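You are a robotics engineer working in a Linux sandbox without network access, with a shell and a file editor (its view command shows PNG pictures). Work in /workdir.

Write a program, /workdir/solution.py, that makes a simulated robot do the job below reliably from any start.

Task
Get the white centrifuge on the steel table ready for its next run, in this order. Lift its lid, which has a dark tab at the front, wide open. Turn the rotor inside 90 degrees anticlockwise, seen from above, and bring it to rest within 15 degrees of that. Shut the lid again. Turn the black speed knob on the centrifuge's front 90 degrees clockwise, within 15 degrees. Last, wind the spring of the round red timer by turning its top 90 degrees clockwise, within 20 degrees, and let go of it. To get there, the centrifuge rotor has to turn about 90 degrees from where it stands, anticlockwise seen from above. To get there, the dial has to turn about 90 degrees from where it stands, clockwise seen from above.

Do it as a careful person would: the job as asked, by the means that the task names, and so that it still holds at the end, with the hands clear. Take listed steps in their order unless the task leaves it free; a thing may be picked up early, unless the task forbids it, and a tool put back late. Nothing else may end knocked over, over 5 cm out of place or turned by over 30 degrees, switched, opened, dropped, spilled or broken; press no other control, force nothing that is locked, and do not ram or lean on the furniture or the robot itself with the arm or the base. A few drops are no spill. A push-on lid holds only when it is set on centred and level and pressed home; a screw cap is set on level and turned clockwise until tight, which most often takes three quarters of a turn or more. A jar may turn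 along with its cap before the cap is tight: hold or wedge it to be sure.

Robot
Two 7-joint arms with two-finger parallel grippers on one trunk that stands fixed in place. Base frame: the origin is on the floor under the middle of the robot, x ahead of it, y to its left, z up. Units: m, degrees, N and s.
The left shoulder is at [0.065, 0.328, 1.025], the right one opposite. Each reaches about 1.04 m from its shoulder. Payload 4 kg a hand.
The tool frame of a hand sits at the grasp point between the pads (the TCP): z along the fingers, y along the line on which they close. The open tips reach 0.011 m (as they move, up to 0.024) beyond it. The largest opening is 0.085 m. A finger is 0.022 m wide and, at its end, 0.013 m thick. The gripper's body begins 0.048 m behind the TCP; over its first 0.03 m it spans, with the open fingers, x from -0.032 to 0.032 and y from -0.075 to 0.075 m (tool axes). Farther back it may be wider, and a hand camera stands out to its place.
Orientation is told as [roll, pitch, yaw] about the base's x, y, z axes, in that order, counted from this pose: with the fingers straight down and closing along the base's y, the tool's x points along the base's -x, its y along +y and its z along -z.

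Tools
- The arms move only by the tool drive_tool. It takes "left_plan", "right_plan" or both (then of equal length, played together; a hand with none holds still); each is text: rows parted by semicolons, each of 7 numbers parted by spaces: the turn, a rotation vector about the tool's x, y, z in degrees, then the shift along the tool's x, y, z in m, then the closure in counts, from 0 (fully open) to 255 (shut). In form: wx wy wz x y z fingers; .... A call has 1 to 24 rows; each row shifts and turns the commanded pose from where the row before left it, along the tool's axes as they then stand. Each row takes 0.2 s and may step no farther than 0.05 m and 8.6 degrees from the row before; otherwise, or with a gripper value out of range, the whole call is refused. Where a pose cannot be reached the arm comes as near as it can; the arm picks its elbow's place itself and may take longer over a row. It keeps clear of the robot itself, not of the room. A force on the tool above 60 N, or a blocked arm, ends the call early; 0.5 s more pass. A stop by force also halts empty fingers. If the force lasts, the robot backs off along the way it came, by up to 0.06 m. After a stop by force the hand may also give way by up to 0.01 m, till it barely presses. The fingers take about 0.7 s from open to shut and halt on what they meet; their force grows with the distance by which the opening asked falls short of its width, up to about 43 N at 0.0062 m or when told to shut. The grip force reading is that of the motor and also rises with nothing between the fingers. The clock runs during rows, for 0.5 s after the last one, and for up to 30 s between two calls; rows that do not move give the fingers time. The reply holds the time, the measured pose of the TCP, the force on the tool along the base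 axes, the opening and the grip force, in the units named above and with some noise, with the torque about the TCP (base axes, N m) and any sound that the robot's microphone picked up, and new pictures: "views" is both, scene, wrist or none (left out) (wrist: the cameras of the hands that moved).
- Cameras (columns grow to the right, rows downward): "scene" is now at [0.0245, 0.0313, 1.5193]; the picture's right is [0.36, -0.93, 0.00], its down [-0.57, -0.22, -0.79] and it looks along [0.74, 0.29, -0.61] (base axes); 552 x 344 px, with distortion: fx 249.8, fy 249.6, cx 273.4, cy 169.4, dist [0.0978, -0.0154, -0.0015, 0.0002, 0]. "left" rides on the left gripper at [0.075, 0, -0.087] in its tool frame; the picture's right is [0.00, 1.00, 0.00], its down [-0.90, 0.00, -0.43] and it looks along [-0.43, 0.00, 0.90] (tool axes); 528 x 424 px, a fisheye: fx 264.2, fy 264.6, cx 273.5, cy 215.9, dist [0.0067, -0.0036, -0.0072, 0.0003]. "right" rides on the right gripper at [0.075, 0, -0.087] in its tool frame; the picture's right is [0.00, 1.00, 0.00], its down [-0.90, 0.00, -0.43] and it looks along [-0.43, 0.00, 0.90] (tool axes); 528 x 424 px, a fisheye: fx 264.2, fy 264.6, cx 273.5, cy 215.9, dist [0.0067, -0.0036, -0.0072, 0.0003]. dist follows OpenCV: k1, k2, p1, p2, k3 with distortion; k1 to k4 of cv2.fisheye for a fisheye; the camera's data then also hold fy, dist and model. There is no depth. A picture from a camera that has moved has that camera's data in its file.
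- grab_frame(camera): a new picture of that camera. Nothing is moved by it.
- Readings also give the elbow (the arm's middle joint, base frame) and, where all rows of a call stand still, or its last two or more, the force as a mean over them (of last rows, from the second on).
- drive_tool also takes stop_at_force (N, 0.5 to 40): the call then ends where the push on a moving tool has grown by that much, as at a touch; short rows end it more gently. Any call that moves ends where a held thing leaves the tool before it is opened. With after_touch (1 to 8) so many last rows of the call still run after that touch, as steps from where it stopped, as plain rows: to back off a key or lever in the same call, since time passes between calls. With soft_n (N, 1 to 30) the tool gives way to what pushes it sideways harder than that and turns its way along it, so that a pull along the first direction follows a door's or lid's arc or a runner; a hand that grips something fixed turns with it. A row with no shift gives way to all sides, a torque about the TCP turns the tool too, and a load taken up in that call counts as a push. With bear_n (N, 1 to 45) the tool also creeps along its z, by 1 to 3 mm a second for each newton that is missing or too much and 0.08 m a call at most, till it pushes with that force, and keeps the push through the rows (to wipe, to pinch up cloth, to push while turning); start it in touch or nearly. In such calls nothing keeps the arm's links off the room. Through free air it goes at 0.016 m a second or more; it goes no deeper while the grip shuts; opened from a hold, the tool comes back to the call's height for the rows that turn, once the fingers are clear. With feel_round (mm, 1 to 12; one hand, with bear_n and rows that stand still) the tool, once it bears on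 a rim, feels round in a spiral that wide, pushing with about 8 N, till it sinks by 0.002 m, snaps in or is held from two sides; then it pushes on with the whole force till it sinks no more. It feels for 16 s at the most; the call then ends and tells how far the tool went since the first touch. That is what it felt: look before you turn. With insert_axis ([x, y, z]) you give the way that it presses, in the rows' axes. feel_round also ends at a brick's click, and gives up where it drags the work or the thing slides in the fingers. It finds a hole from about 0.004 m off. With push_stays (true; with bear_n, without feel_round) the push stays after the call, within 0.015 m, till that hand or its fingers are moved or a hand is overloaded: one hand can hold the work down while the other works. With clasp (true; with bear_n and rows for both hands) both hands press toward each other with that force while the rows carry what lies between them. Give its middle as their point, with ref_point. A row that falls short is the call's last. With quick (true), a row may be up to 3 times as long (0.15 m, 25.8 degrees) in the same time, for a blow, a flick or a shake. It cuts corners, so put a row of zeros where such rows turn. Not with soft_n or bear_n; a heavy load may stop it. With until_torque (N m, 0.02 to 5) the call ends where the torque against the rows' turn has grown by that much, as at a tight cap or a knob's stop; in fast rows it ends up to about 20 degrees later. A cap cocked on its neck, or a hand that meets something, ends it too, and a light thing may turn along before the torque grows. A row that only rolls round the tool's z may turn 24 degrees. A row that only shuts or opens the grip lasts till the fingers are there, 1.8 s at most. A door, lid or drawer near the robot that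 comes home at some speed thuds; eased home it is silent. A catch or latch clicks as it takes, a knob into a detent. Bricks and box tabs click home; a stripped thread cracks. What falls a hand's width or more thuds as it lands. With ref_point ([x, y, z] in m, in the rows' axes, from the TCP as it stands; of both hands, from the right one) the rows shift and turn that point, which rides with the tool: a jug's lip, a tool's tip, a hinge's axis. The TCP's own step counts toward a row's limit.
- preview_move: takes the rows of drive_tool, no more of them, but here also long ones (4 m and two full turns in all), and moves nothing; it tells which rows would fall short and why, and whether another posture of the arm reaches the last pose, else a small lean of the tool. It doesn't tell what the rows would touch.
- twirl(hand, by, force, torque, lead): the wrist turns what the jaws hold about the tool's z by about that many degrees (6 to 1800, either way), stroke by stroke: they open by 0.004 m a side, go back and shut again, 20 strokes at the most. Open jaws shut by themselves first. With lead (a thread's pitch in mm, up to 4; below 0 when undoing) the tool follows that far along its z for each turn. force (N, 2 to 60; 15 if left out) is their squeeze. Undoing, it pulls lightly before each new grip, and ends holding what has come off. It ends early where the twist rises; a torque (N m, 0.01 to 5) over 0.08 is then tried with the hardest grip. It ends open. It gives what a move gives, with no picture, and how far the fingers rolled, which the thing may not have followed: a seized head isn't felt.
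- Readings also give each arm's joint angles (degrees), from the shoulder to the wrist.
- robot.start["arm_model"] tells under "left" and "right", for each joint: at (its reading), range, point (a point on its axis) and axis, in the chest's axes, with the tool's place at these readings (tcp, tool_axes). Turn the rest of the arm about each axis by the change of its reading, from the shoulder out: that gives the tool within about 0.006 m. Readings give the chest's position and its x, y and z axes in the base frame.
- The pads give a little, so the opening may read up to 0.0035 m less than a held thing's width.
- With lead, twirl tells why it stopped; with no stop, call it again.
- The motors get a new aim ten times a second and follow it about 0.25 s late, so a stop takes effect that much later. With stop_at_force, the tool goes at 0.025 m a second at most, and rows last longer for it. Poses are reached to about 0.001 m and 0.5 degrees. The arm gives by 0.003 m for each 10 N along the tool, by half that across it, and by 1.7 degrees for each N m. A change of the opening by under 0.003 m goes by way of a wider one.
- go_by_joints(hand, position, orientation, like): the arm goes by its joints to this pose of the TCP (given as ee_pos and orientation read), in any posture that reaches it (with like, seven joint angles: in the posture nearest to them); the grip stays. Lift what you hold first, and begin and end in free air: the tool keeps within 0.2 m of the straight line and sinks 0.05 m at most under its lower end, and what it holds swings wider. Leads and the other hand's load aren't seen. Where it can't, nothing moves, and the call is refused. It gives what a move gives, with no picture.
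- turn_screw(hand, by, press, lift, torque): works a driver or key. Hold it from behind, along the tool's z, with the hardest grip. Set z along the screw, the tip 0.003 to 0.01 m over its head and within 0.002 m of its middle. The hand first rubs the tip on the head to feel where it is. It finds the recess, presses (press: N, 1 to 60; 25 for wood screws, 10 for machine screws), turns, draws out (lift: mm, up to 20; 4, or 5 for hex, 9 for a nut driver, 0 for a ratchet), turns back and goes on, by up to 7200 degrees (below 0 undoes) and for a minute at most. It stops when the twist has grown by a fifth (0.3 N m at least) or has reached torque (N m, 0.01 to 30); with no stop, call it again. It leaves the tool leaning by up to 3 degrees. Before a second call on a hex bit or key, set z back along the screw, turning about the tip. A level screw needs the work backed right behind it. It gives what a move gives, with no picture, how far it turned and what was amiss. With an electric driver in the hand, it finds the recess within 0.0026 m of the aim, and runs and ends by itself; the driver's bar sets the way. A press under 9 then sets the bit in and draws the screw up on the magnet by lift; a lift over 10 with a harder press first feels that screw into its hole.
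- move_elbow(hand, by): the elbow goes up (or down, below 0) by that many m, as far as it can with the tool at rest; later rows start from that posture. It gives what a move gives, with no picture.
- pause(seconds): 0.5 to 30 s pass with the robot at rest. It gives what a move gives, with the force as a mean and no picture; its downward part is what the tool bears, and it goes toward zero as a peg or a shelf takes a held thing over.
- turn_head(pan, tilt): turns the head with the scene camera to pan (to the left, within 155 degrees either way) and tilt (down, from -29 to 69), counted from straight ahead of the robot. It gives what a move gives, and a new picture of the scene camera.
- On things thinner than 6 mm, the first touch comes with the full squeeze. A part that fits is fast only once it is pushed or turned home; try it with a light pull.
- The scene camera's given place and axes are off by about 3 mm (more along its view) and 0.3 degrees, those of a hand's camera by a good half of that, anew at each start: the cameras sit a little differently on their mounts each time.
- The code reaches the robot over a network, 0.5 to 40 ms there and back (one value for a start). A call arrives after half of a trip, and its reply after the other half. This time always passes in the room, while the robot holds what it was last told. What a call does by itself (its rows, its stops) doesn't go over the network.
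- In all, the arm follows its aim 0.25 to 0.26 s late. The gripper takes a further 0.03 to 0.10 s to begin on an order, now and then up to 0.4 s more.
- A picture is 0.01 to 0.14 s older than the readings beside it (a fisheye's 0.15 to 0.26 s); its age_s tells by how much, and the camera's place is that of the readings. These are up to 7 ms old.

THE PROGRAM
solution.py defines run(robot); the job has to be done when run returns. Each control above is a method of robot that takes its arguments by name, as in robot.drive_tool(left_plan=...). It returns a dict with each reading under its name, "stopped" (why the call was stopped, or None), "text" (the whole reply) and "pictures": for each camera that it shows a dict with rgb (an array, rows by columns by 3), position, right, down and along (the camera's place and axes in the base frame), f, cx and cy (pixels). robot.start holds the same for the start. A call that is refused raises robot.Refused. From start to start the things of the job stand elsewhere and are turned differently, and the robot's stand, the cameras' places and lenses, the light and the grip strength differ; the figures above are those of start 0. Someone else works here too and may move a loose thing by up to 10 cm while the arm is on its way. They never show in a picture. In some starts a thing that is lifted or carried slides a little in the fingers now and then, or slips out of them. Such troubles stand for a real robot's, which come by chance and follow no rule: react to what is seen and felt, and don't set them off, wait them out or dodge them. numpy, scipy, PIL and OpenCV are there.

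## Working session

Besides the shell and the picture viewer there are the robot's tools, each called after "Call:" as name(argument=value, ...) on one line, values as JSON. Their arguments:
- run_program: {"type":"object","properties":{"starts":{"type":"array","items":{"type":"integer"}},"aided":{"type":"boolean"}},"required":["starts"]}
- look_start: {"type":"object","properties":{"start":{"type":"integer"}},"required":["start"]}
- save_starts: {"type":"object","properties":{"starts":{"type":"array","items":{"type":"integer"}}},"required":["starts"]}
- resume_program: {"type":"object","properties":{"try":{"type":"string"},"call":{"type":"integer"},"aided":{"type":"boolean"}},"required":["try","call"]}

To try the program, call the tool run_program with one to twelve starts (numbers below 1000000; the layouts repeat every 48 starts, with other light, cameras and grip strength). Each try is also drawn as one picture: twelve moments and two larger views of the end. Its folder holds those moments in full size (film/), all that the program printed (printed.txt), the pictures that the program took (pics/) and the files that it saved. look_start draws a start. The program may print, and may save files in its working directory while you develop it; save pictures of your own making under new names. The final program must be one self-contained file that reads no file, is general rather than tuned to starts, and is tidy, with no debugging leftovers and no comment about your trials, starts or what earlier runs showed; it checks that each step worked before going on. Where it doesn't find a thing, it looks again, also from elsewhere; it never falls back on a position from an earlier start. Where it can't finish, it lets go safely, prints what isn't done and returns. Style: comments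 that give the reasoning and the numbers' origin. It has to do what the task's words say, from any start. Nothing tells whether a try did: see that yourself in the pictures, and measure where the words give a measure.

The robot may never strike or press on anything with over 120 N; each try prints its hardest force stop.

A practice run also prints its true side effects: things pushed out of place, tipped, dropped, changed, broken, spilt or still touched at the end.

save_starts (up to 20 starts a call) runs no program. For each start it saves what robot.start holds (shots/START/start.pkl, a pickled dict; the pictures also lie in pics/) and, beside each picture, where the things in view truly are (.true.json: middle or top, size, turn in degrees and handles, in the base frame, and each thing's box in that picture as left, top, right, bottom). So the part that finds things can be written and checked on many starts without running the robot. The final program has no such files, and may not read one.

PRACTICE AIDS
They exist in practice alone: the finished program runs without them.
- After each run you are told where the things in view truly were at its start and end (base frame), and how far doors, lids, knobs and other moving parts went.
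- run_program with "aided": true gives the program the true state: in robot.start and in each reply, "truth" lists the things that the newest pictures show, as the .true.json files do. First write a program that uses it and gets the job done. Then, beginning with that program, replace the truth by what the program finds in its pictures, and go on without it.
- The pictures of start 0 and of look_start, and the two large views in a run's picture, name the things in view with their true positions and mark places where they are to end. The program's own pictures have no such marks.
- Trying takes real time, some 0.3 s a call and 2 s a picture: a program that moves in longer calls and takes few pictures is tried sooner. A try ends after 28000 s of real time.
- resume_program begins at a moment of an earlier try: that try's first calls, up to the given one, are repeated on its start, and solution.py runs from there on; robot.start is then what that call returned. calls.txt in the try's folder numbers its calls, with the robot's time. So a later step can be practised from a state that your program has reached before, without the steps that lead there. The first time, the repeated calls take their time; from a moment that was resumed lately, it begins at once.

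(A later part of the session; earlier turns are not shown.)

View /tmp/m.png

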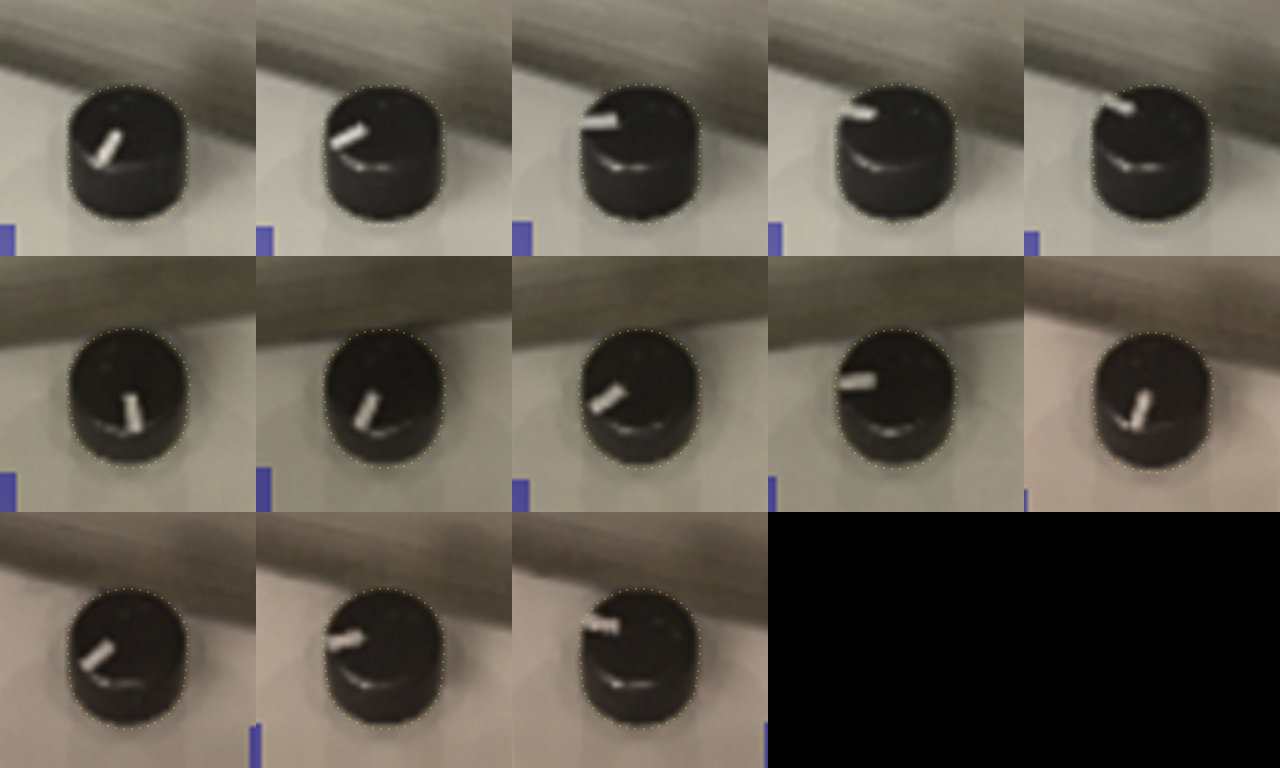

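```bash
cd /workdir/dev; wc -l p*.py dbg.py; cat mk.sh; cat p1_geom.py p2_model.py
```

```text
   75 p1_geom.py
  125 p2_model.py
   57 p3_arm.py
  301 p4_move.py
  250 p5_see.py
  331 p6_steps.py
  179 p7_job.py
   61 dbg.py
 1379 total
#!/bin/bash
cd /workdir/dev; cat p[0-9]*_*.py dbg.py $@ > ../solution.py
import contextlib
import functools
import itertools
import warnings

import cv2
import numpy as np
from scipy import ndimage, optimize
from scipy.spatial.transform import Rotation

X, Y, Z = np.eye(3)


class Trouble(Exception):
    """A step that cannot be carried on as planned."""


# ---------------------------------------------------------------- geometry

TOOL_DOWN = np.diag([-1.0, 1.0, -1.0])  # the tool's axes at orientation [0, 0, 0]


def unit(v):
    v = np.asarray(v, float)
    return v / np.linalg.norm(v, axis=-1, keepdims=True)


def pose(axes=np.eye(3), place=(0, 0, 0)):
    m = np.eye(4)
    m[:3, :3], m[:3, 3] = axes, place
    return m


def shift(by):
    return pose(place=by)


def turn(axis, degrees, through=(0, 0, 0)):
    """The turn about an axis through a point, as a 4 x 4 matrix."""
    r = Rotation.from_rotvec(unit(axis) * np.radians(degrees)).as_matrix()
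    return pose(r, np.asarray(through) - r @ np.asarray(through, float))


def apply(m, points):
    return np.asarray(points, float) @ m[:3, :3].T + m[:3, 3]


def tool_pose(place, fingers, camera_side):
    """The tool with its z along `fingers` and its x (the camera's side) toward `camera_side`."""
    z = unit(fingers)
    x = unit(camera_side - z * (z @ camera_side))
    return pose(np.column_stack([x, np.cross(z, x), z]), place)


def back(tool, by):
    """The tool drawn back along its fingers."""
    return tool @ shift([0, 0, -by])


def steps(a, b, metres, degrees):
    """Poses on the straight way from a (left out) to b, no farther apart than given."""
    w = Rotation.from_matrix(a[:3, :3].T @ b[:3, :3]).as_rotvec()
    d = b[:3, 3] - a[:3, 3]
    n = max(1, int(np.ceil(max(np.linalg.norm(d) / metres, np.degrees(np.linalg.norm(w)) / degrees) - 1e-6)))
    return [pose(a[:3, :3] @ Rotation.from_rotvec(w * k / n).as_matrix(), a[:3, 3] + d * k / n)
            for k in range(1, n + 1)]


def distance(a, b):
    return np.linalg.norm(a[:3, 3] - b[:3, 3])


def wrap(angle, period=360.0):
    return (angle + period / 2) % period - period / 2


# ---------------------------------------------------------------- sizes
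# The centrifuge's frame: origin on the table under its middle, x to the right of someone who
# faces it, y toward its back, z up. The sizes are those of the machine and of the timer, measured
# in close hand-camera pictures.

BODY = np.array([0.120, 0.143, 0.164])   # half width, half depth, height of the rim
LID_TOP = 0.190
HINGE = np.array([0.0, 0.137, 0.164])
LID_OPEN = 100.0                         # the hinge's stop, degrees
TAB_LOW, TAB_HIGH = np.array([-0.035, -0.157, 0.168]), np.array([0.035, -0.143, 0.174])
KNOB = np.array([0.030, -0.158, 0.032])  # the middle of the knob's face
KNOB_RADIUS = 0.0115
WELL = np.array([0.083, 0.105])         # half width and half depth of the rotor's well
ROTOR_TOP, NUT_TOP, NUT_RADIUS = 0.120, 0.132, 0.012
TIMER_RADIUS, TIMER_TOP = 0.033, 0.062

# Room to keep out of, as boxes in that frame: the table, the wall behind it, and the part of the
# bench that the balance (case, then keypad) and the glassware beyond it take up.
KEEP_OUT = [([-0.25, -0.30, -0.90], [1.60, 0.35, 0.00]), ([-3.00, 0.31, -0.90], [3.00, 1.00, 2.00]),
            ([0.435, -0.06, 0.00], [0.68, 0.21, 0.32]), ([0.44, -0.16, 0.00], [0.665, -0.06, 0.085]),
            ([0.73, -0.25, 0.00], [1.60, 0.31, 0.20])]

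# The robot's own fixed parts in the base frame: cross beam, mast, head, the arms' feet.
TRUNK = [([-0.10, -0.47, 0.00], [0.17, 0.47, 0.75]), ([-0.10, -0.04, 0.00], [-0.02, 0.04, 1.50]),
         ([-0.12, -0.10, 1.47], [0.06, 0.10, 1.63]),
         ([0.01, 0.28, 0.00], [0.11, 0.38, 1.08]), ([0.01, -0.38, 0.00], [0.11, -0.28, 1.08])]

OPEN = 0.085


def lid_turn(degrees):
    return turn(X, -degrees, HINGE)


def tip_reach(width):
    """How far the finger tips reach beyond the TCP: they swing on 57 mm links, 11 mm when open
    and 24 mm when shut."""
    return 0.024 - 0.057 + np.sqrt(0.057 ** 2 - (width / 2 - 0.006) ** 2)


def box_skin(low, high, spacing):
    grid = [np.linspace(a, b, int(np.ceil((b - a) / spacing)) + 1) for a, b in zip(low, high)]
    points = np.stack(np.meshgrid(*grid), axis=-1).reshape(-1, 3)
    return points[(np.isclose(points, low) | np.isclose(points, high)).any(axis=1)]


def finger_boxes(width):
    """Both fingers in the tool frame, each as its end piece and the link behind it."""
    tip, half = tip_reach(width), width / 2
    one = np.array([[[-0.011, half, tip - 0.038], [0.011, half + 0.013, tip]],
                    [[-0.016, half, tip - 0.060], [0.016, min(half + 0.038, 0.075), tip - 0.036]]])
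    return [*one, *np.sort(one * [1, -1, 1], axis=1)]


@functools.lru_cache(None)
def hand_skin(width, spacing):
    """Points on the hand in the tool frame, from its data sheet and from pictures of it."""
    rest = [([-0.016, -0.075, -0.097], [0.016, 0.075, -0.034]),   # knuckles: wide at any opening
            ([-0.032, -0.043, -0.105], [0.032, 0.043, -0.048]),   # palm
            ([-0.055, -0.020, -0.123], [-0.030, 0.020, -0.086]),  # cable box
            ([0.055, -0.022, -0.125], [0.098, 0.022, -0.085]),    # camera
            ([0.030, -0.048, -0.176], [0.085, 0.048, -0.137])]    # housing behind the camera
    collar = [(0.039 * np.cos(a), 0.039 * np.sin(a), z) for a in np.arange(0, 2 * np.pi, spacing / 0.039)
              for z in (-0.105, -0.125, -0.145)]
    return np.vstack([collar] + [box_skin(*box, spacing) for box in finger_boxes(width) + rest])


def box_gap(points, low, high):
    """Distance from a box; below zero inside it."""
    d = np.abs(points - np.add(low, high) / 2) - np.subtract(high, low) / 2
    a, b, c = d[..., 0], d[..., 1], d[..., 2]
    outside = np.sqrt(np.maximum(a, 0) ** 2 + np.maximum(b, 0) ** 2 + np.maximum(c, 0) ** 2)
    return outside + np.minimum(np.maximum(np.maximum(a, b), c), 0)


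class Bench:
    """What is known of the bench: the centrifuge's frame, its lid's angle and the timer's place."""

    def __init__(self, frame):
        self.frame = self.home = frame  # KEEP_OUT stays with `home` if the machine is moved
        self.lid = 0.0
        self.timer = None  # base frame

    def relocate(self, frame):
        """Take over a newer frame: within 30 mm it is a better measure, beyond that a move."""
        if distance(frame, self.frame) < 0.03:
            self.home = frame @ np.linalg.inv(self.frame) @ self.home
        self.frame = frame

    def local(self, points):
        return apply(np.linalg.inv(self.frame), points)

    def on_table(self, point):
        return box_gap(apply(np.linalg.inv(self.home), point), *KEEP_OUT[0]) < 0.04

    def gap(self, points, lid=None, without=()):
        """Distance of base-frame points from everything but the parts named in `without`."""
        p, in_room = self.local(points), apply(np.linalg.inv(self.home), points)
        gaps = [box_gap(in_room, *box) for box in KEEP_OUT]
        if "body" not in without:
            well = box_gap(p, [*-WELL, ROTOR_TOP], [*WELL, 1.0])
            gaps.append(np.maximum(box_gap(p, BODY * [-1, -1, 0], BODY), -well))
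        if "nut" not in without:
            gaps.append(box_gap(p, [-NUT_RADIUS, -NUT_RADIUS, 0], [NUT_RADIUS, NUT_RADIUS, NUT_TOP]))
        if "knob" not in without:
            gaps.append(box_gap(p, KNOB - [KNOB_RADIUS, 0, KNOB_RADIUS], KNOB + [KNOB_RADIUS, 0.02, KNOB_RADIUS]))
        on_lid = apply(lid_turn(-(self.lid if lid is None else lid)), p)
        if "lid" not in without:
            gaps.append(box_gap(on_lid, BODY * [-1, -1, 1], [BODY[0], BODY[1], LID_TOP]))
        if "tab" not in without:
            gaps.append(box_gap(on_lid, TAB_LOW, TAB_HIGH))
        if self.timer is not None and "timer" not in without:
            d = p - self.local(self.timer)
            out, up = np.hypot(d[..., 0], d[..., 1]) - TIMER_RADIUS, p[..., 2] - TIMER_TOP
            gaps.append(np.hypot(np.maximum(out, 0), np.maximum(up, 0)) + np.minimum(np.maximum(out, up), 0))
        return np.min(gaps, axis=0)

    def hand_room(self, poses, width, lid=None, without=()):
        """The least gap of the hand at these poses. The finger tips are meant to come close to
        things, so they are let off by up to 15 mm."""
        skin, poses = hand_skin(width, 0.014), np.array(poses)
        let_off = np.interp(tip_reach(width) - skin[:, 2], [0.015, 0.045], [0.015, 0.0])
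        return (self.gap(skin @ poses[:, :3, :3].transpose(0, 2, 1) + poses[:, None, :3, 3], lid, without)
                + let_off).min()
```

```bash
cd /workdir/dev; cat p3_arm.py p4_move.py
```

```text
# ---------------------------------------------------------------- the arms

class Arm:
    """Kinematics of one arm in the base frame, for many joint vectors (radians) at once."""

    def __init__(self, start, side):
        model = start["arm_model"][side]
        chest = pose(np.array(start["chest axes"]).T, start["chest position"])
        self.at = np.radians(model["at"])
        self.low, self.high = np.radians(model["range"]).T
        self.points = apply(chest, model["point"])
        self.axes = unit(model["axis"]) @ chest[:3, :3].T
        axes = Rotation.from_matrix(np.array(model["tool_axes"]).T).as_matrix()
        self.tool = chest @ pose(axes, model["tcp"])
        self.cross = np.array([np.cross(np.eye(3), a) for a in self.axes])
        self.shoulder = self.points[1]

    def chain(self, q):
        """The joints' points and axes, and the tool's pose."""
        n = len(q)
        r, t = np.tile(np.eye(3), (n, 1, 1)), np.zeros((n, 3))
        points, axes = np.empty((n, 7, 3)), np.empty((n, 7, 3))
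        for j, k in enumerate(self.cross):
            points[:, j], axes[:, j] = r @ self.points[j] + t, r @ self.axes[j]
            a = (q[:, j] - self.at[j])[:, None, None]
            r = r @ (np.eye(3) + np.sin(a) * k + (1 - np.cos(a)) * (k @ k))
            t = points[:, j] - r @ self.points[j]
        tool = np.tile(np.eye(4), (n, 1, 1))
        tool[:, :3, :3], tool[:, :3, 3] = r @ self.tool[:3, :3], r @ self.tool[:3, 3] + t
        return points, axes, tool

    def solve(self, q, target, rounds, spare=np.radians(6)):
        """Damped least squares from q to the target poses. Gives the joints and whether they arrive."""
        for k in range(rounds + 1):
            points, axes, tool = self.chain(q)
            twist = Rotation.from_matrix(target[..., :3, :3] @ tool[:, :3, :3].transpose(0, 2, 1),
                                         ).as_rotvec()
            error = np.hstack([target[..., :3, 3] - tool[:, :3, 3], 0.3 * twist])
            if k == rounds:
                return q, np.linalg.norm(error, axis=1) < 0.002
            jt = np.concatenate([np.cross(axes, tool[:, None, :3, 3] - points), 0.3 * axes], axis=2)
            step = (jt @ np.linalg.solve(jt.transpose(0, 2, 1) @ jt + 2e-4 * np.eye(6), error[..., None]))[..., 0]
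            step *= np.minimum(1, 0.5 / (np.abs(step).max(axis=1, keepdims=True) + 1e-9))
            q = np.clip(q + step, self.low + spare, self.high - spare)

    def links(self, points, tool):
        """Balls (centres, radii) over the arm from the middle of the upper arm to the flange."""
        elbow, wrist = points[:, 3], points[:, 5]
        flange = tool[:, :3, 3] - 0.16 * tool[:, :3, 2]
        balls = [(self.shoulder + (elbow - self.shoulder) * s, r) for s, r in
                 ((0.3, 0.06), (0.5, 0.052), (0.7, 0.058), (0.85, 0.066), (1.0, 0.072))]
        balls += [(elbow + (wrist - elbow) * s, r) for s, r in
                  ((0.2, 0.064), (0.4, 0.052), (0.6, 0.048), (0.8, 0.054), (1.0, 0.058))]
        balls += [(wrist + (flange - wrist) * s, r) for s, r in ((0.33, 0.054), (0.66, 0.046), (1.0, 0.044))]
        return np.stack([b[0] for b in balls], axis=1), np.array([b[1] for b in balls])


def find_route(start, goal, free, low, high, rng):
    """Corners of a joint-space path on which free(q) holds (RRT-Connect, then shortened), or None."""
    def line(a, b):
        return np.linspace(a, b, int(np.abs(b - a).max() / 0.04) + 2)

    def grow(tree, toward):
        near = int(np.argmin(np.linalg.norm(np.array([node[-1] for node in tree]) - toward, axis=1)))
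        way = line(tree[near][-1], toward)
        ok = free(way)
        reached = len(way) - 1 if ok.all() else int(np.argmin(ok)) // 2
        if reached:
            tree.append(tree[near] + [way[reached]])
        return reached > 0, ok.all()

    if free(line(start, goal)).all():
        return [start, goal]
    trees = [[start]], [[goal]]
    for k in range(400):
        a, b = trees[k % 2], trees[1 - k % 2]
        sample = start + (goal - start) * rng.uniform() + rng.normal(0, 0.3 + k / 200, 7)
        if grow(a, np.clip(sample, low, high))[0] and grow(b, a[-1][-1])[1]:
            break
    else:
        return None
    path = np.array(trees[0][-1] + trees[1][-1][-2::-1])
    for _ in range(30):
        along = np.r_[0, np.cumsum(np.linalg.norm(np.diff(path, axis=0), axis=1))]
        s, t = np.sort(rng.uniform(0, along[-1], 2))
        a, b = (np.array([np.interp(v, along, joint) for joint in path.T]) for v in (s, t))
        if free(line(a, b)).all():
            path = np.vstack([path[along < s], a, b, path[along > t]])
    corners = [0]
    while corners[-1] < len(path) - 1:
        i = corners[-1]
        corners.append(next(j for j in range(len(path) - 1, i, -1)
                            if j == i + 1 or free(line(path[i], path[j])).all()))
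    return list(path[corners])


class Hand:
    """One arm with its gripper and camera. Poses are in the base frame."""

    def __init__(self, rig, side):
        self.rig, self.side = rig, side
        self.arm = Arm(rig.robot.start, side)
        self.aim = self.pose()  # the commanded pose, from which the rows count
        self.width = OPEN
        self.home = self.joints()

    def read(self, name):
        return np.array(self.rig.reply[f"{self.side}_{name}"], float)

    def joints(self):
        return np.radians(self.read("joint angles"))

    def pose(self):
        return pose(Rotation.from_euler("xyz", self.read("orientation"), degrees=True).as_matrix() @ TOOL_DOWN,
                    self.read("ee_pos"))

    def other(self):
        return next(h for h in self.rig.hands if h is not self)

    def balls(self, q):
        """Balls over the links and, generously, over the hand."""
        points, _, tool = self.arm.chain(q)
        centres, radii = self.arm.links(points, tool)
        hand = np.array([[0, 0, -0.03], [0.03, 0, -0.11]]) @ tool[:, :3, :3].transpose(0, 2, 1) + tool[:, None, :3, 3]
        return np.concatenate([centres, hand], axis=1), np.r_[radii, 0.08, 0.08], tool

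    def hides(self, eye, rays, own):
        """Which rays from the eye this arm blocks; for its own camera, the fingers and the palm do."""
        if not own:
            centres, radii, _ = self.balls(self.joints()[None])
            reach = centres[0] - eye
            return (rays @ reach.T > np.sqrt(np.maximum((reach ** 2).sum(axis=1) - radii ** 2, 0))).any(axis=-1)
        tool = self.pose()
        eye, rays = (eye - tool[:3, 3]) @ tool[:3, :3], rays @ tool[:3, :3] + 1e-9
        hidden = rays @ unit([-0.046, 0, -0.059]) > 0  # beyond the plane through the camera and the knuckles
        for low, high in finger_boxes(float(self.read("grip_width"))):
            enter, leave = np.sort([(low - 0.003 - eye) / rays, (high + 0.003 - eye) / rays], axis=0)
            hidden |= enter.max(axis=-1) < leave.min(axis=-1)
        return hidden

    def gaps(self, q, lid=None):
        """For each joint vector: the room that the links have, the room to the other arm, and the
        tool's pose."""
        centres, radii, tool = self.balls(q)
        room = (self.rig.bench.gap(centres[:, :-2], lid) - radii[:-2]).min(axis=1)
        for box in TRUNK:
            room = np.minimum(room, (box_gap(centres[:, 2:], *box) - radii[2:]).min(axis=1))
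        folded = np.linalg.norm(centres[:, -2:, None] - centres[:, None, :4], axis=-1) - radii[-2:, None] - radii[:4]
        # go_by_joints takes no posture whose elbow hangs under the line from shoulder to wrist.
        elbow, line = centres[:, 4] - self.arm.shoulder, unit(centres[:, 9] - self.arm.shoulder)
        raised = (unit(np.cross(line, elbow)) * unit(np.cross(line, Z))).sum(axis=1)
        room = np.minimum(room, np.maximum(0.2 * (raised - 0.12), 0.003))
        theirs, their_radii, _ = self.other().balls(self.other().joints()[None])
        apart = np.linalg.norm(centres[:, :, None] - theirs[0], axis=-1) - radii[:, None] - their_radii
        return np.minimum(room, folded.min(axis=(1, 2))), apart.min(axis=(1, 2)), tool

    def plan(self, way):
        """The rows that lead through these poses, under the name that drive_tool wants."""
        rows = []
        for a, b in zip(way, way[1:]):
            d = np.linalg.inv(a) @ b
            w = np.degrees(Rotation.from_matrix(d[:3, :3]).as_rotvec())
            rows.append("%.3f %.3f %.3f %.5f %.5f %.5f %d" % (*w, *d[:3, 3], round(255 * (1 - self.width / OPEN))))
        return {self.side + "_plan": "; ".join(rows)}

    def reaches(self, way):
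        """Whether the robot's own controller, which picks the elbow's place, can follow the way."""
        picks = np.unique(np.linspace(0, len(way) - 1, 24).round().astype(int))
        return "fall short" not in self.rig.call("preview_move", **self.plan([self.aim] + [way[i] for i in picks]))["text"]

    def drive(self, targets, width=None, speed=0.12, spin=35.0, rest=0, **options):
        """Go through the poses on straight lines (m/s, degrees/s), then stand for `rest` rows.
        Gives True if it arrived, and False if a stop that `options` asked for ended it."""
        self.width = self.width if width is None else width
        way = [self.aim]
        for target in [targets] if isinstance(targets, np.ndarray) else targets:
            way += steps(way[-1], target, 0.2 * speed, 0.2 * spin)
        way += way[-1:] * rest
        for i in range(0, len(way) - 1, 24):
            part = way[i:i + 25]
            reply = self.rig.call("drive_tool", views="none", **self.plan(part), **options)
            self.aim = part[-1]
            if reply["stopped"] or "out of reach" in reply["text"]:
                self.aim = self.pose()
                if reply["stopped"] and options and "passed its limit" not in reply["stopped"]:
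                    return False
                raise Trouble(reply["stopped"] or f"the {self.side} arm fell short")
        return True

    def grip(self, width):
        self.drive(self.aim, width)

    def holds(self):
        """Whether something keeps the fingers from closing as far as they were told to."""
        return self.read("grip_width") > self.width + 0.0025

    def look(self):
        self.rig.call("pause", seconds=0.5)  # a fisheye's picture is up to 0.26 s old
        return self.rig.look(self.side)

    def route(self, goal):
        """A joint path to the goal that keeps 25 mm of room, or as much as its ends have."""
        skin = hand_skin(self.width, 0.03)

        def room(q):
            links, apart, tool = self.gaps(q)
            points = skin @ tool[:, :3, :3].transpose(0, 2, 1) + tool[:, None, :3, 3]
            # The timer may be moved at any time, so the hand travels above its height.
            hand = np.minimum(self.rig.bench.gap(points), self.rig.bench.local(points)[..., 2] - TIMER_TOP + 0.005)
            return np.min([links, apart - 0.03, hand.min(axis=1)], axis=0)

        start = self.joints()
        ends = room(np.array([start, goal]))
        if ends[1] < 0.005:
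            return None

        def free(q):
            # The room asked for grows from what an end has to 25 mm within 0.3 rad of that end.
            need = [e - 0.003 + 0.08 * np.abs(q - end).max(axis=1) for e, end in zip(ends, (start, goal))]
            return room(q) > np.minimum(np.minimum(*need), 0.025)

        return find_route(start, goal, free, self.arm.low + 0.15, self.arm.high - 0.15, self.rig.rng)

    def travel(self, goal):
        """Go to a posture, in hops so short that go_by_joints has no other way to take. Should it
        still end in another posture, the route is planned anew. Gives whether the arm got there."""
        for _ in range(3):
            path = self.route(goal)
            if path is None:
                return False
            hops = [q for a, b in zip(path, path[1:])
                    for q in np.linspace(a, b, int(np.abs(b - a).max() / np.radians(40)) + 2)[1:]]
            if all(self.hop(q) for q in hops):
                return True
        return False

    def hop(self, q):
        target = self.arm.chain(q[None])[2][0]
        angles = Rotation.from_matrix(target[:3, :3] @ TOOL_DOWN).as_euler("xyz", degrees=True)
        try:
            reply = self.rig.call("go_by_joints", hand=self.side, position=target[:3, 3].tolist(),
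                                  orientation=angles.tolist(), like=np.degrees(q).tolist())
            self.aim = self.pose() if reply["stopped"] else target
            if reply["stopped"]:
                raise Trouble(reply["stopped"])
        except self.rig.robot.Refused:
            self.drive(list(self.arm.chain(np.linspace(self.joints(), q, 9)[1:])[2]))
        return np.abs(self.joints() - q).max() < np.radians(20)

    def postures(self, way, lids):
        """(cost, posture at the first pose, whether the other arm is in the way) for the postures from
        which the arm can follow the whole way, cheapest first. Cheap are: room at the joints' ends
        and round the links, little joint motion on the way, and a short trip from where it is."""
        arm, now = self.arm, self.joints()
        seeds = np.vstack([now, now + self.rig.rng.normal(0, 0.5, (15, 7)),
                           self.rig.rng.uniform(arm.low, arm.high, (150, 7))])
        first, ok = arm.solve(np.clip(seeds, arm.low, arm.high), way[0], 20, np.radians(15))
        first = q = first[ok]
        least = np.full((len(q), 4), np.inf)
        for target, lid in zip(way, lids):
            if not len(q):
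                return []
            before = q
            q, ok = arm.solve(q, target, 4)
            spare, jump = np.minimum(q - arm.low, arm.high - q).min(axis=1), np.abs(q - before).max(axis=1)
            room, apart, _ = self.gaps(q, lid)
            least = np.minimum(least, np.column_stack([spare, -jump, room, apart]))
            ok &= (room > 0.004) & (jump < 0.7)
            first, q, least = first[ok], q[ok], least[ok]
        spare, steady, room, apart = least.T
        crowded = apart < 0.09
        cost = (6 * np.maximum(0.45 - spare, 0) + 25 * np.maximum(0.06 - room, 0) + 6 * steady ** 2
                + 0.25 * np.linalg.norm(first - now, axis=1) + 0.3 * crowded)
        return [(cost[i], first[i], crowded[i]) for i in np.argsort(cost)]

    def park(self):
        """Take the hand out to the robot's side, fingers down, clear of the bench and of the view."""
        out = np.sign(self.arm.shoulder[1])
        spots = [shift([x, out * 0.62, 1.18]) @ turn(Z, out * yaw) @ pose(TOOL_DOWN)
                 for x in (0.18, 0.30) for yaw in (0, 45, 90)]
        options = [Option([spot], 0) for spot in spots if self.rig.bench.hand_room([spot], OPEN) > 0.08]
        for _, _, _, postures in self.rig.choose(options, [self]):
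            if self.travel(postures[0][1]):
                return


class Option:
    """One way to do a step: the poses that the tool goes through (base frame), the lid's angle at
    each, what it costs by itself, and whatever else the step wants to remember about it."""

    def __init__(self, poses, cost, lids=None, **details):
        self.way, self.lids, self.cost = [poses[0]], [lids[0] if lids else None], cost
        for k, target in enumerate(poses[1:], 1):
            more = steps(self.way[-1], target, 0.06, 15.0)
            self.way += more
            self.lids += [lids[k] if lids else None] * len(more)
        self.__dict__.update(details)


class Rig:
    """The robot with its newest reply, its hands and what it knows of the bench."""

    def __init__(self, robot):
        self.robot, self.reply = robot, robot.start
        self.rng = np.random.default_rng(0)
        self.bench = None
        self.hands = [Hand(self, "left"), Hand(self, "right")]

    def call(self, name, **arguments):
        reply = getattr(self.robot, name)(**arguments)
        self.reply = {**self.reply, **reply}
        return reply

    def look(self, camera):
        picture = Picture(self, camera, self.call("grab_frame", camera=camera)["pictures"][camera])
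        if self.bench is not None:
            self.note_timer(picture)
        return picture

    def note_timer(self, picture):
        """Someone may move the timer, so every picture is searched for it. From afar its place is only
        good to about 15 mm, so that replaces the known one only where it differs by more."""
        bench, place = self.bench, find_timer(picture, self.bench)
        if place is not None and (bench.timer is None or np.linalg.norm(place - picture.place) < 0.3
                                  or np.linalg.norm(place - bench.timer) > 0.02):
            bench.timer = np.array([*place[:2], bench.frame[2, 3]])

    def choose(self, options, hands=None):
        """Plans (cost, hand, option, postures) for the options that an arm can follow, best first."""
        queue = []
        for option, hand in itertools.product(options, hands or self.hands):
            # The wrist lies 0.31 m behind the TCP, and can be 0.25 to 0.735 m from the shoulder.
            span = np.linalg.norm([m[:3, 3] - 0.31 * m[:3, 2] - hand.arm.shoulder for m in option.way], axis=1)
            if span.min() > 0.265 and span.max() < 0.722:
                strain = 20 * max(0.33 - span.min(), 0) + 20 * max(span.max() - 0.68, 0)
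                queue.append((option.cost + strain, hand, option))
        # Some noise in the order keeps the first tries from being all alike.
        queue.sort(key=lambda entry: entry[0] + self.rng.uniform(0, 0.3))
        plans = []
        for tried, (cost, hand, option) in enumerate(queue):
            best = min((plan[0] for plan in plans), default=np.inf)
            if cost > best - 0.5 or tried > np.interp(best, [2.5, 5, 20], [24, 100, 400]):
                break
            found = hand.postures(option.way, option.lids)
            if found:
                plans.append((cost + found[0][0], hand, option, found[:3]))
        return sorted(plans, key=lambda plan: plan[0])

    def begin(self, options, what, hands=None):
        """Choose among the options and bring that hand to the first pose. Gives (hand, option)."""
        for _, hand, option, postures in self.choose(options, hands)[:6]:
            if any(crowded for _, _, crowded in postures):
                hand.other().park()
            if any(hand.travel(goal) for _, goal, _ in postures) and hand.reaches(option.way):
                hand.drive(option.way[0])
                return hand, option
        raise Trouble(f"no arm has a clear way to {what}")
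```

```bash
cd /workdir/dev; cat p5_see.py
```

```text
# ---------------------------------------------------------------- pictures

class Picture:
    """A camera's picture as `dark` and `red` (both larger where it is more so), NaN where the robot
    itself or the lens's rim is in the way."""

    def __init__(self, rig, camera, data):
        self.place, self.axes = np.array(data["position"]), np.array([data[k] for k in ("right", "down", "along")])
        self.centre, self.focal = np.array([data["cx"], data["cy"]]), np.array([data["f"], data["fy"]])
        self.dist, self.fisheye = np.array(data["dist"], float), data["model"] == "fisheye"
        rgb = np.asarray(data["rgb"], np.float32)
        height, width = rgb.shape[:2]
        rays = self.rays(np.stack(np.meshgrid(np.arange(2, width, 4), np.arange(2, height, 4)), axis=-1))
        hidden = self.fisheye & (rays @ self.axes[2] < 0.53)
        for hand in rig.hands:
            hidden |= hand.hides(self.place, rays, hand.side == camera)
        blank = np.where(cv2.resize(hidden.astype(np.float32), (width, height)) > 0, np.nan, 0).astype(np.float32)
        # A logarithm and a ratio: neither depends on how bright the picture is.
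        self.dark = blank - np.log(rgb.mean(axis=2) + 12)
        self.red = blank + (rgb[..., 0] - rgb[..., 1]) / (rgb[..., 0] + rgb[..., 1] + 24)

    def rays(self, pixels):
        undistort = cv2.fisheye.undistortPoints if self.fisheye else cv2.undistortPoints
        flat = undistort(((pixels - self.centre) / self.focal).reshape(-1, 1, 2), np.eye(3), self.dist)
        return unit(np.insert(flat.reshape(np.shape(pixels)), 2, 1, axis=-1) @ self.axes)

    def project(self, points):
        seen = (points - self.place) @ self.axes.T
        flat, k = seen[..., :2] / np.maximum(seen[..., 2:], 1e-3), self.dist
        r2 = np.minimum((flat ** 2).sum(axis=-1, keepdims=True) + 1e-12, 4 + 96 * self.fisheye)
        if self.fisheye:
            angle = np.arctan(np.sqrt(r2))
            flat = flat * angle * np.polyval([*k[::-1], 1], angle ** 2) / np.sqrt(r2)
        else:
            tangential = k[[3, 2]] * r2 + 2 * flat * (flat @ k[[3, 2]])[..., None]
            flat = flat * np.polyval([k[4], k[1], k[0], 1], r2) + tangential
        return self.centre + self.focal * flat

    def sample(self, layer, pixels):
        return ndimage.map_coordinates(layer, [pixels[..., 1], pixels[..., 0]], order=1, cval=np.nan)

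    def outline(self, corners):
        """Points on the outline of a convex thing, about 2 px apart, and its outward normals."""
        seen = (corners - self.place) @ self.axes.T
        if seen[:, 2].min() < 0.02:
            return np.zeros((0, 3)), np.zeros((0, 2))
        hull = corners[cv2.convexHull((1000 * seen[:, :2] / seen[:, 2:]).astype(np.float32), returnPoints=False)[:, 0]]
        hull = np.vstack([hull, hull[0]])
        along = np.r_[0, np.cumsum(np.linalg.norm(np.diff(self.project(hull), axis=0), axis=1))]
        at = np.linspace(0, along[-1], int(np.clip(along[-1] / 2, 12, 120)), endpoint=False)
        points, ahead = (np.column_stack([np.interp(at + d, along, v) for v in hull.T]) for d in (0, 0.2))
        tangent = unit(self.project(ahead) - self.project(points) + 1e-9)
        return points, tangent[:, ::-1] * [1, -1]

    def edges(self, layer, pixels, normals, reach):
        """How far along each normal, within `reach` px, the layer falls most steeply, and by how much."""
        offsets = np.arange(-reach - 2, reach + 2.1, 0.5)
        profile = self.sample(layer, pixels[:, None] + offsets[:, None] * normals[:, None])
        fall = profile[:, :-4] - profile[:, 4:]  # over 2 px
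        offsets, rows = offsets[2:-2], np.arange(len(pixels))
        best = 2 + np.argmax(np.nan_to_num(fall * np.exp(-0.5 * (offsets / reach) ** 2))[:, 2:-2], axis=1)
        near = best[:, None] + np.arange(-2, 3)
        weight = np.maximum(fall[rows[:, None], near] - 0.5 * fall[rows, best, None], 1e-6)
        return (weight * offsets[near]).sum(axis=1) / weight.sum(axis=1), fall[rows, best]


class Patch:
    """A convex part that is darker (or redder) than what lies round it: its corners, the side from
    which it can be seen, and some points on it and round it."""

    def __init__(self, corners, facing=None, on=(), around=(), layer="dark"):
        self.corners, self.facing, self.layer = np.array(corners, float), facing, layer
        self.on, self.around = np.array(on, float), np.array(around, float)

    def faces(self, picture, frames):
        if self.facing is None:
            return True
        middle = frames[..., :3, :3] @ self.corners.mean(axis=0) + frames[..., :3, 3]
        return (unit(picture.place - middle) * (frames[..., :3, :3] @ self.facing)).sum(axis=-1) > 0.15

    def contrast(self, picture, frames):
        """For many frames: how much darker it is there than all round it; 0 where it can't be seen."""
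        on, around = (picture.sample(picture.dark, picture.project(
            points @ frames[:, :3, :3].transpose(0, 2, 1) + frames[:, None, :3, 3])) for points in (self.on, self.around))
        gain = np.fmin.reduce(on, axis=1) - np.fmax.reduce(around, axis=1)
        return np.nan_to_num(np.clip(gain, -0.1, 0.5)) * self.faces(picture, frames)


def circle(radius, centre, u=X, v=Y, n=36):
    a = np.linspace(0, 2 * np.pi, n, endpoint=False)[:, None]
    return centre + radius * (np.cos(a) * u + np.sin(a) * v)


def corners_of(low, high):
    return np.array(list(itertools.product(*zip(low, high))))


def fit_outlines(pictures, patches, frame, spread, reach=6):
    """Shift the frame, and turn it about z, till the patches' outlines lie on edges in the pictures.
    `spread` is how far off it may be (x, y, z in m, turn in rad). Gives the new frame and, for each
    patch, the share of its outline that is confirmed in its best picture."""
    def moved(change):
        return frame @ shift(change[:3]) @ turn(Z, np.degrees(change[3]))

    change, shares = np.zeros(4), np.zeros(len(patches))
    for reach in np.geomspace(reach, 2, 7):
        now, rows, misses = moved(change), [np.diag(1 / np.array(spread))], [-change / spread]
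        shares[:] = 0
        for picture, (k, patch) in itertools.product(pictures, enumerate(patches)):
            points, normals = picture.outline(apply(now, patch.corners))
            if not len(points) or not patch.faces(picture, now):
                continue
            pixels = picture.project(points)
            offset, fall = picture.edges(getattr(picture, patch.layer), pixels, normals, reach)
            found = np.isfinite(offset) & (fall > 0.1)
            in_view = max(np.isfinite(offset).sum(), 0.5 * len(offset))
            shares[k] = max(shares[k], (found & (np.abs(offset) < 1.5)).sum() / in_view)
            motions = [*now[:3, :3].T, np.cross(Z, points - now[:3, 3])]
            slopes = np.column_stack([((picture.project(points + 1e-4 * m) - pixels) * normals).sum(axis=1) / 1e-4
                                      for m in motions])
            weight = (1 / np.hypot(1, 3 * offset / reach))[found] / 2
            rows.append(slopes[found] * weight[:, None])
            misses.append(offset[found] * weight)
        change = change + np.linalg.lstsq(np.vstack(rows), np.concatenate(misses), rcond=None)[0]
    return moved(change), shares


# ---------------------------------------------------------------- finding the centrifuge

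BENCH_HEIGHT = 0.9  # that of a standing bench; the search starts from it and the fit then measures it

WINDOW = Patch(circle(0.0345, LID_TOP * Z), Z, circle(0.018, LID_TOP * Z, n=6), circle(0.052, LID_TOP * Z, n=10))
TAB = Patch(corners_of(TAB_LOW, TAB_HIGH), None, [[x, -0.152, 0.172] for x in (-0.022, 0, 0.022)],
            [[-0.056, -0.143, 0.178], [0.056, -0.143, 0.178], [0, -0.125, LID_TOP]])
RAISED_TAB = Patch(apply(lid_turn(LID_OPEN), TAB.corners), None, apply(lid_turn(LID_OPEN), TAB.on),
                   apply(lid_turn(LID_OPEN), [[x, -0.12, HINGE[2]] for x in (-0.04, 0.04)]))
DISPLAY = Patch(corners_of([-0.0725, -0.143, 0.017], [-0.0115, -0.143, 0.045]), -Y,
                [[-0.063, -0.143, 0.031], [-0.053, -0.143, 0.031]], [[-0.09, -0.143, 0.05], [-0.04, -0.143, 0.075]])
KNOB_PATCH = Patch([*circle(KNOB_RADIUS, KNOB, X, Z), *circle(KNOB_RADIUS, KNOB + 0.015 * Y, X, Z)], -Y,
                   [KNOB + 0.006 * Y], [[0.03, -0.143, 0.085], [0.058, -0.143, 0.055]])
WELL_PATCH = Patch(corners_of([*-WELL, 0.162], [*WELL, 0.162]), Z, corners_of([-0.065, -0.085], [0.065, 0.085]) @ [X, Y] + 0.162 * Z,
                   corners_of([-0.1, -0.07], [0.1, 0.07]) @ [X, Y] + 0.162 * Z)
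# With the lid shut and with it open; the first two of each are spots from which a search can start.
MACHINE = {0: [WINDOW, TAB, DISPLAY, KNOB_PATCH], LID_OPEN: [DISPLAY, KNOB_PATCH, WELL_PATCH, RAISED_TAB]}


def on_plane(picture, pixels, height):
    rays = picture.rays(pixels)
    return picture.place + rays * (height - picture.place[2]) / np.minimum(rays[..., 2:], -1e-3)


def dark_spots(picture, height):
    """Pixels of the spots, a few cm in size, that stand out most on a level plane within reach."""
    grid = np.stack(np.meshgrid(np.arange(0, 1.2, 0.004), np.arange(-1, 1, 0.004), [height]), axis=-1)[:, :, 0]
    pixels = picture.project(grid)
    dark = picture.sample(picture.dark, pixels)
    valid = np.isfinite(dark).astype(np.float32)
    inner, outer = (ndimage.gaussian_filter(np.nan_to_num(dark), s) / (ndimage.gaussian_filter(valid, s) + 1e-6)
                    for s in (4, 10))
    stands_out = (inner - outer) * valid
    peaks = (stands_out == ndimage.maximum_filter(stands_out, 9)) & (stands_out > 0.08)
    return pixels[peaks][np.argsort(outer[peaks] - stands_out[peaks])[:12]]  # dark on bright comes first


def find_machine(pictures, lid, height):
    """The frame of the centrifuge with its lid at this angle, or None. Each dark spot is tried as one
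    of its patches, at every heading; the best try has to be confirmed by three of the four."""
    headings = np.array([turn(Z, a) for a in range(0, 360, 4)])
    nudges = 0.006 * np.array(list(itertools.product((-1, 0, 1), (-1, 0, 1), (0,))))
    patches, tries = MACHINE[lid], []
    for picture, patch in itertools.product(pictures, patches[:2]):
        middle = patch.corners.mean(axis=0)
        for pixel in dark_spots(picture, height + middle[2]):
            frames = np.tile(headings, (len(nudges), 1, 1, 1))
            frames[..., :3, 3] = (on_plane(picture, pixel, height + middle[2]) + nudges[:, None]
                                  - headings[:, :3, :3] @ middle)
            frames = frames.reshape(-1, 4, 4)
            frames = frames[patch.contrast(picture, frames) > 0.1]
            if len(frames):
                score = sum(p.contrast(view, frames) for view in pictures for p in patches)
                tries.append((score.max(), frames[np.argmax(score)]))
    for _, frame in sorted(tries, key=lambda entry: -entry[0])[:4]:
        frame, shares = fit_outlines(pictures, patches, frame, [0.02, 0.02, 0.006, 0.1], 10)
        contrasts = [max(p.contrast(view, frame[None])[0] for view in pictures) for p in patches]
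        if ((shares > 0.7) & (np.array(contrasts) > 0.15)).sum() >= 3:
            return frame
    return None


def confirm(picture, patches, frame, what, within=0.02):
    """The frame as this picture shows it, if the first of the patches is about where it should be."""
    seen, shares = fit_outlines([picture], patches, frame, [0.006, 0.006, 0.004, 0.01], 12)
    middle = patches[0].corners.mean(axis=0)
    if shares[0] < 0.6 or np.linalg.norm(apply(seen, middle) - apply(frame, middle)) > within:
        raise Trouble(f"{what} is not seen where it should be")
    return seen


# ---------------------------------------------------------------- finding the timer

TIMER_CAP = Patch(np.vstack([circle(r, z * Z) for r, z in ((0.031, 0.050), (0.029, 0.056), (0.026, 0.059))]), layer="red")


def find_timer(picture, bench):
    """The place of the timer on the table, or None: a red blob there whose outline is that of its cap."""
    count, _, stats, middles = cv2.connectedComponentsWithStats((picture.red > 0.22).astype(np.uint8))
    table = bench.frame[2, 3]
    for k in sorted(range(1, count), key=lambda k: -stats[k, cv2.CC_STAT_AREA])[:4]:
        place = on_plane(picture, middles[k], table + 0.056) - 0.056 * Z
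        if bench.on_table(place):
            reach = 3 + 0.015 * picture.focal[0] / np.linalg.norm(place - picture.place)
            frame, shares = fit_outlines([picture], [TIMER_CAP], shift(place), [0.03, 0.03, 0.002, 0.01], reach)
            if shares[0] > 0.65:
                return frame[:3, 3]
    return None


# ---------------------------------------------------------------- how far a round part has turned

def unroll(picture, layer, frame, rings):
    """The layer along circles (radius, height) round the frame's z: a row each, a column per degree."""
    points = np.array([circle(radius, height * Z, n=360) for radius, height in rings])
    return picture.sample(layer, picture.project(apply(frame, points)))


def marks_of(rows, finest, widest):
    """What stands out between two widths (degrees) along the rows, without the even shading."""
    valid = np.isfinite(rows)
    fine, wide = (ndimage.gaussian_filter1d(np.nan_to_num(rows), s, mode="wrap")
                  / (ndimage.gaussian_filter1d(valid * 1.0, s, mode="wrap") + 1e-6) for s in (finest, widest))
    return np.where(valid, fine - wide, np.nan)


def turn_between(before, after, rolled):
    """How far the marks have gone round while the hand rolled by so much: somewhere between not at all
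    and all the way. Unless they clearly show something else, the part has followed the hand."""
    def likeness(angle):
        a, b = np.roll(before, angle, axis=1), after
        both = np.isfinite(a + b)
        a, b = a[both], b[both]
        return a @ b / (np.linalg.norm(a) * np.linalg.norm(b) + 1e-9) * (both.mean() > 0.1)

    angles = np.arange(round(min(rolled, 0)) - 5, round(max(rolled, 0)) + 6)
    scores = np.array([likeness(a) for a in angles])
    best, followed = np.argmax(scores), scores[np.abs(angles - rolled) < 6].max()
    if scores[best] > 0.6 and (scores[best] == followed or scores[best] > followed + 0.3):
        return float(angles[best])
    return rolled
```

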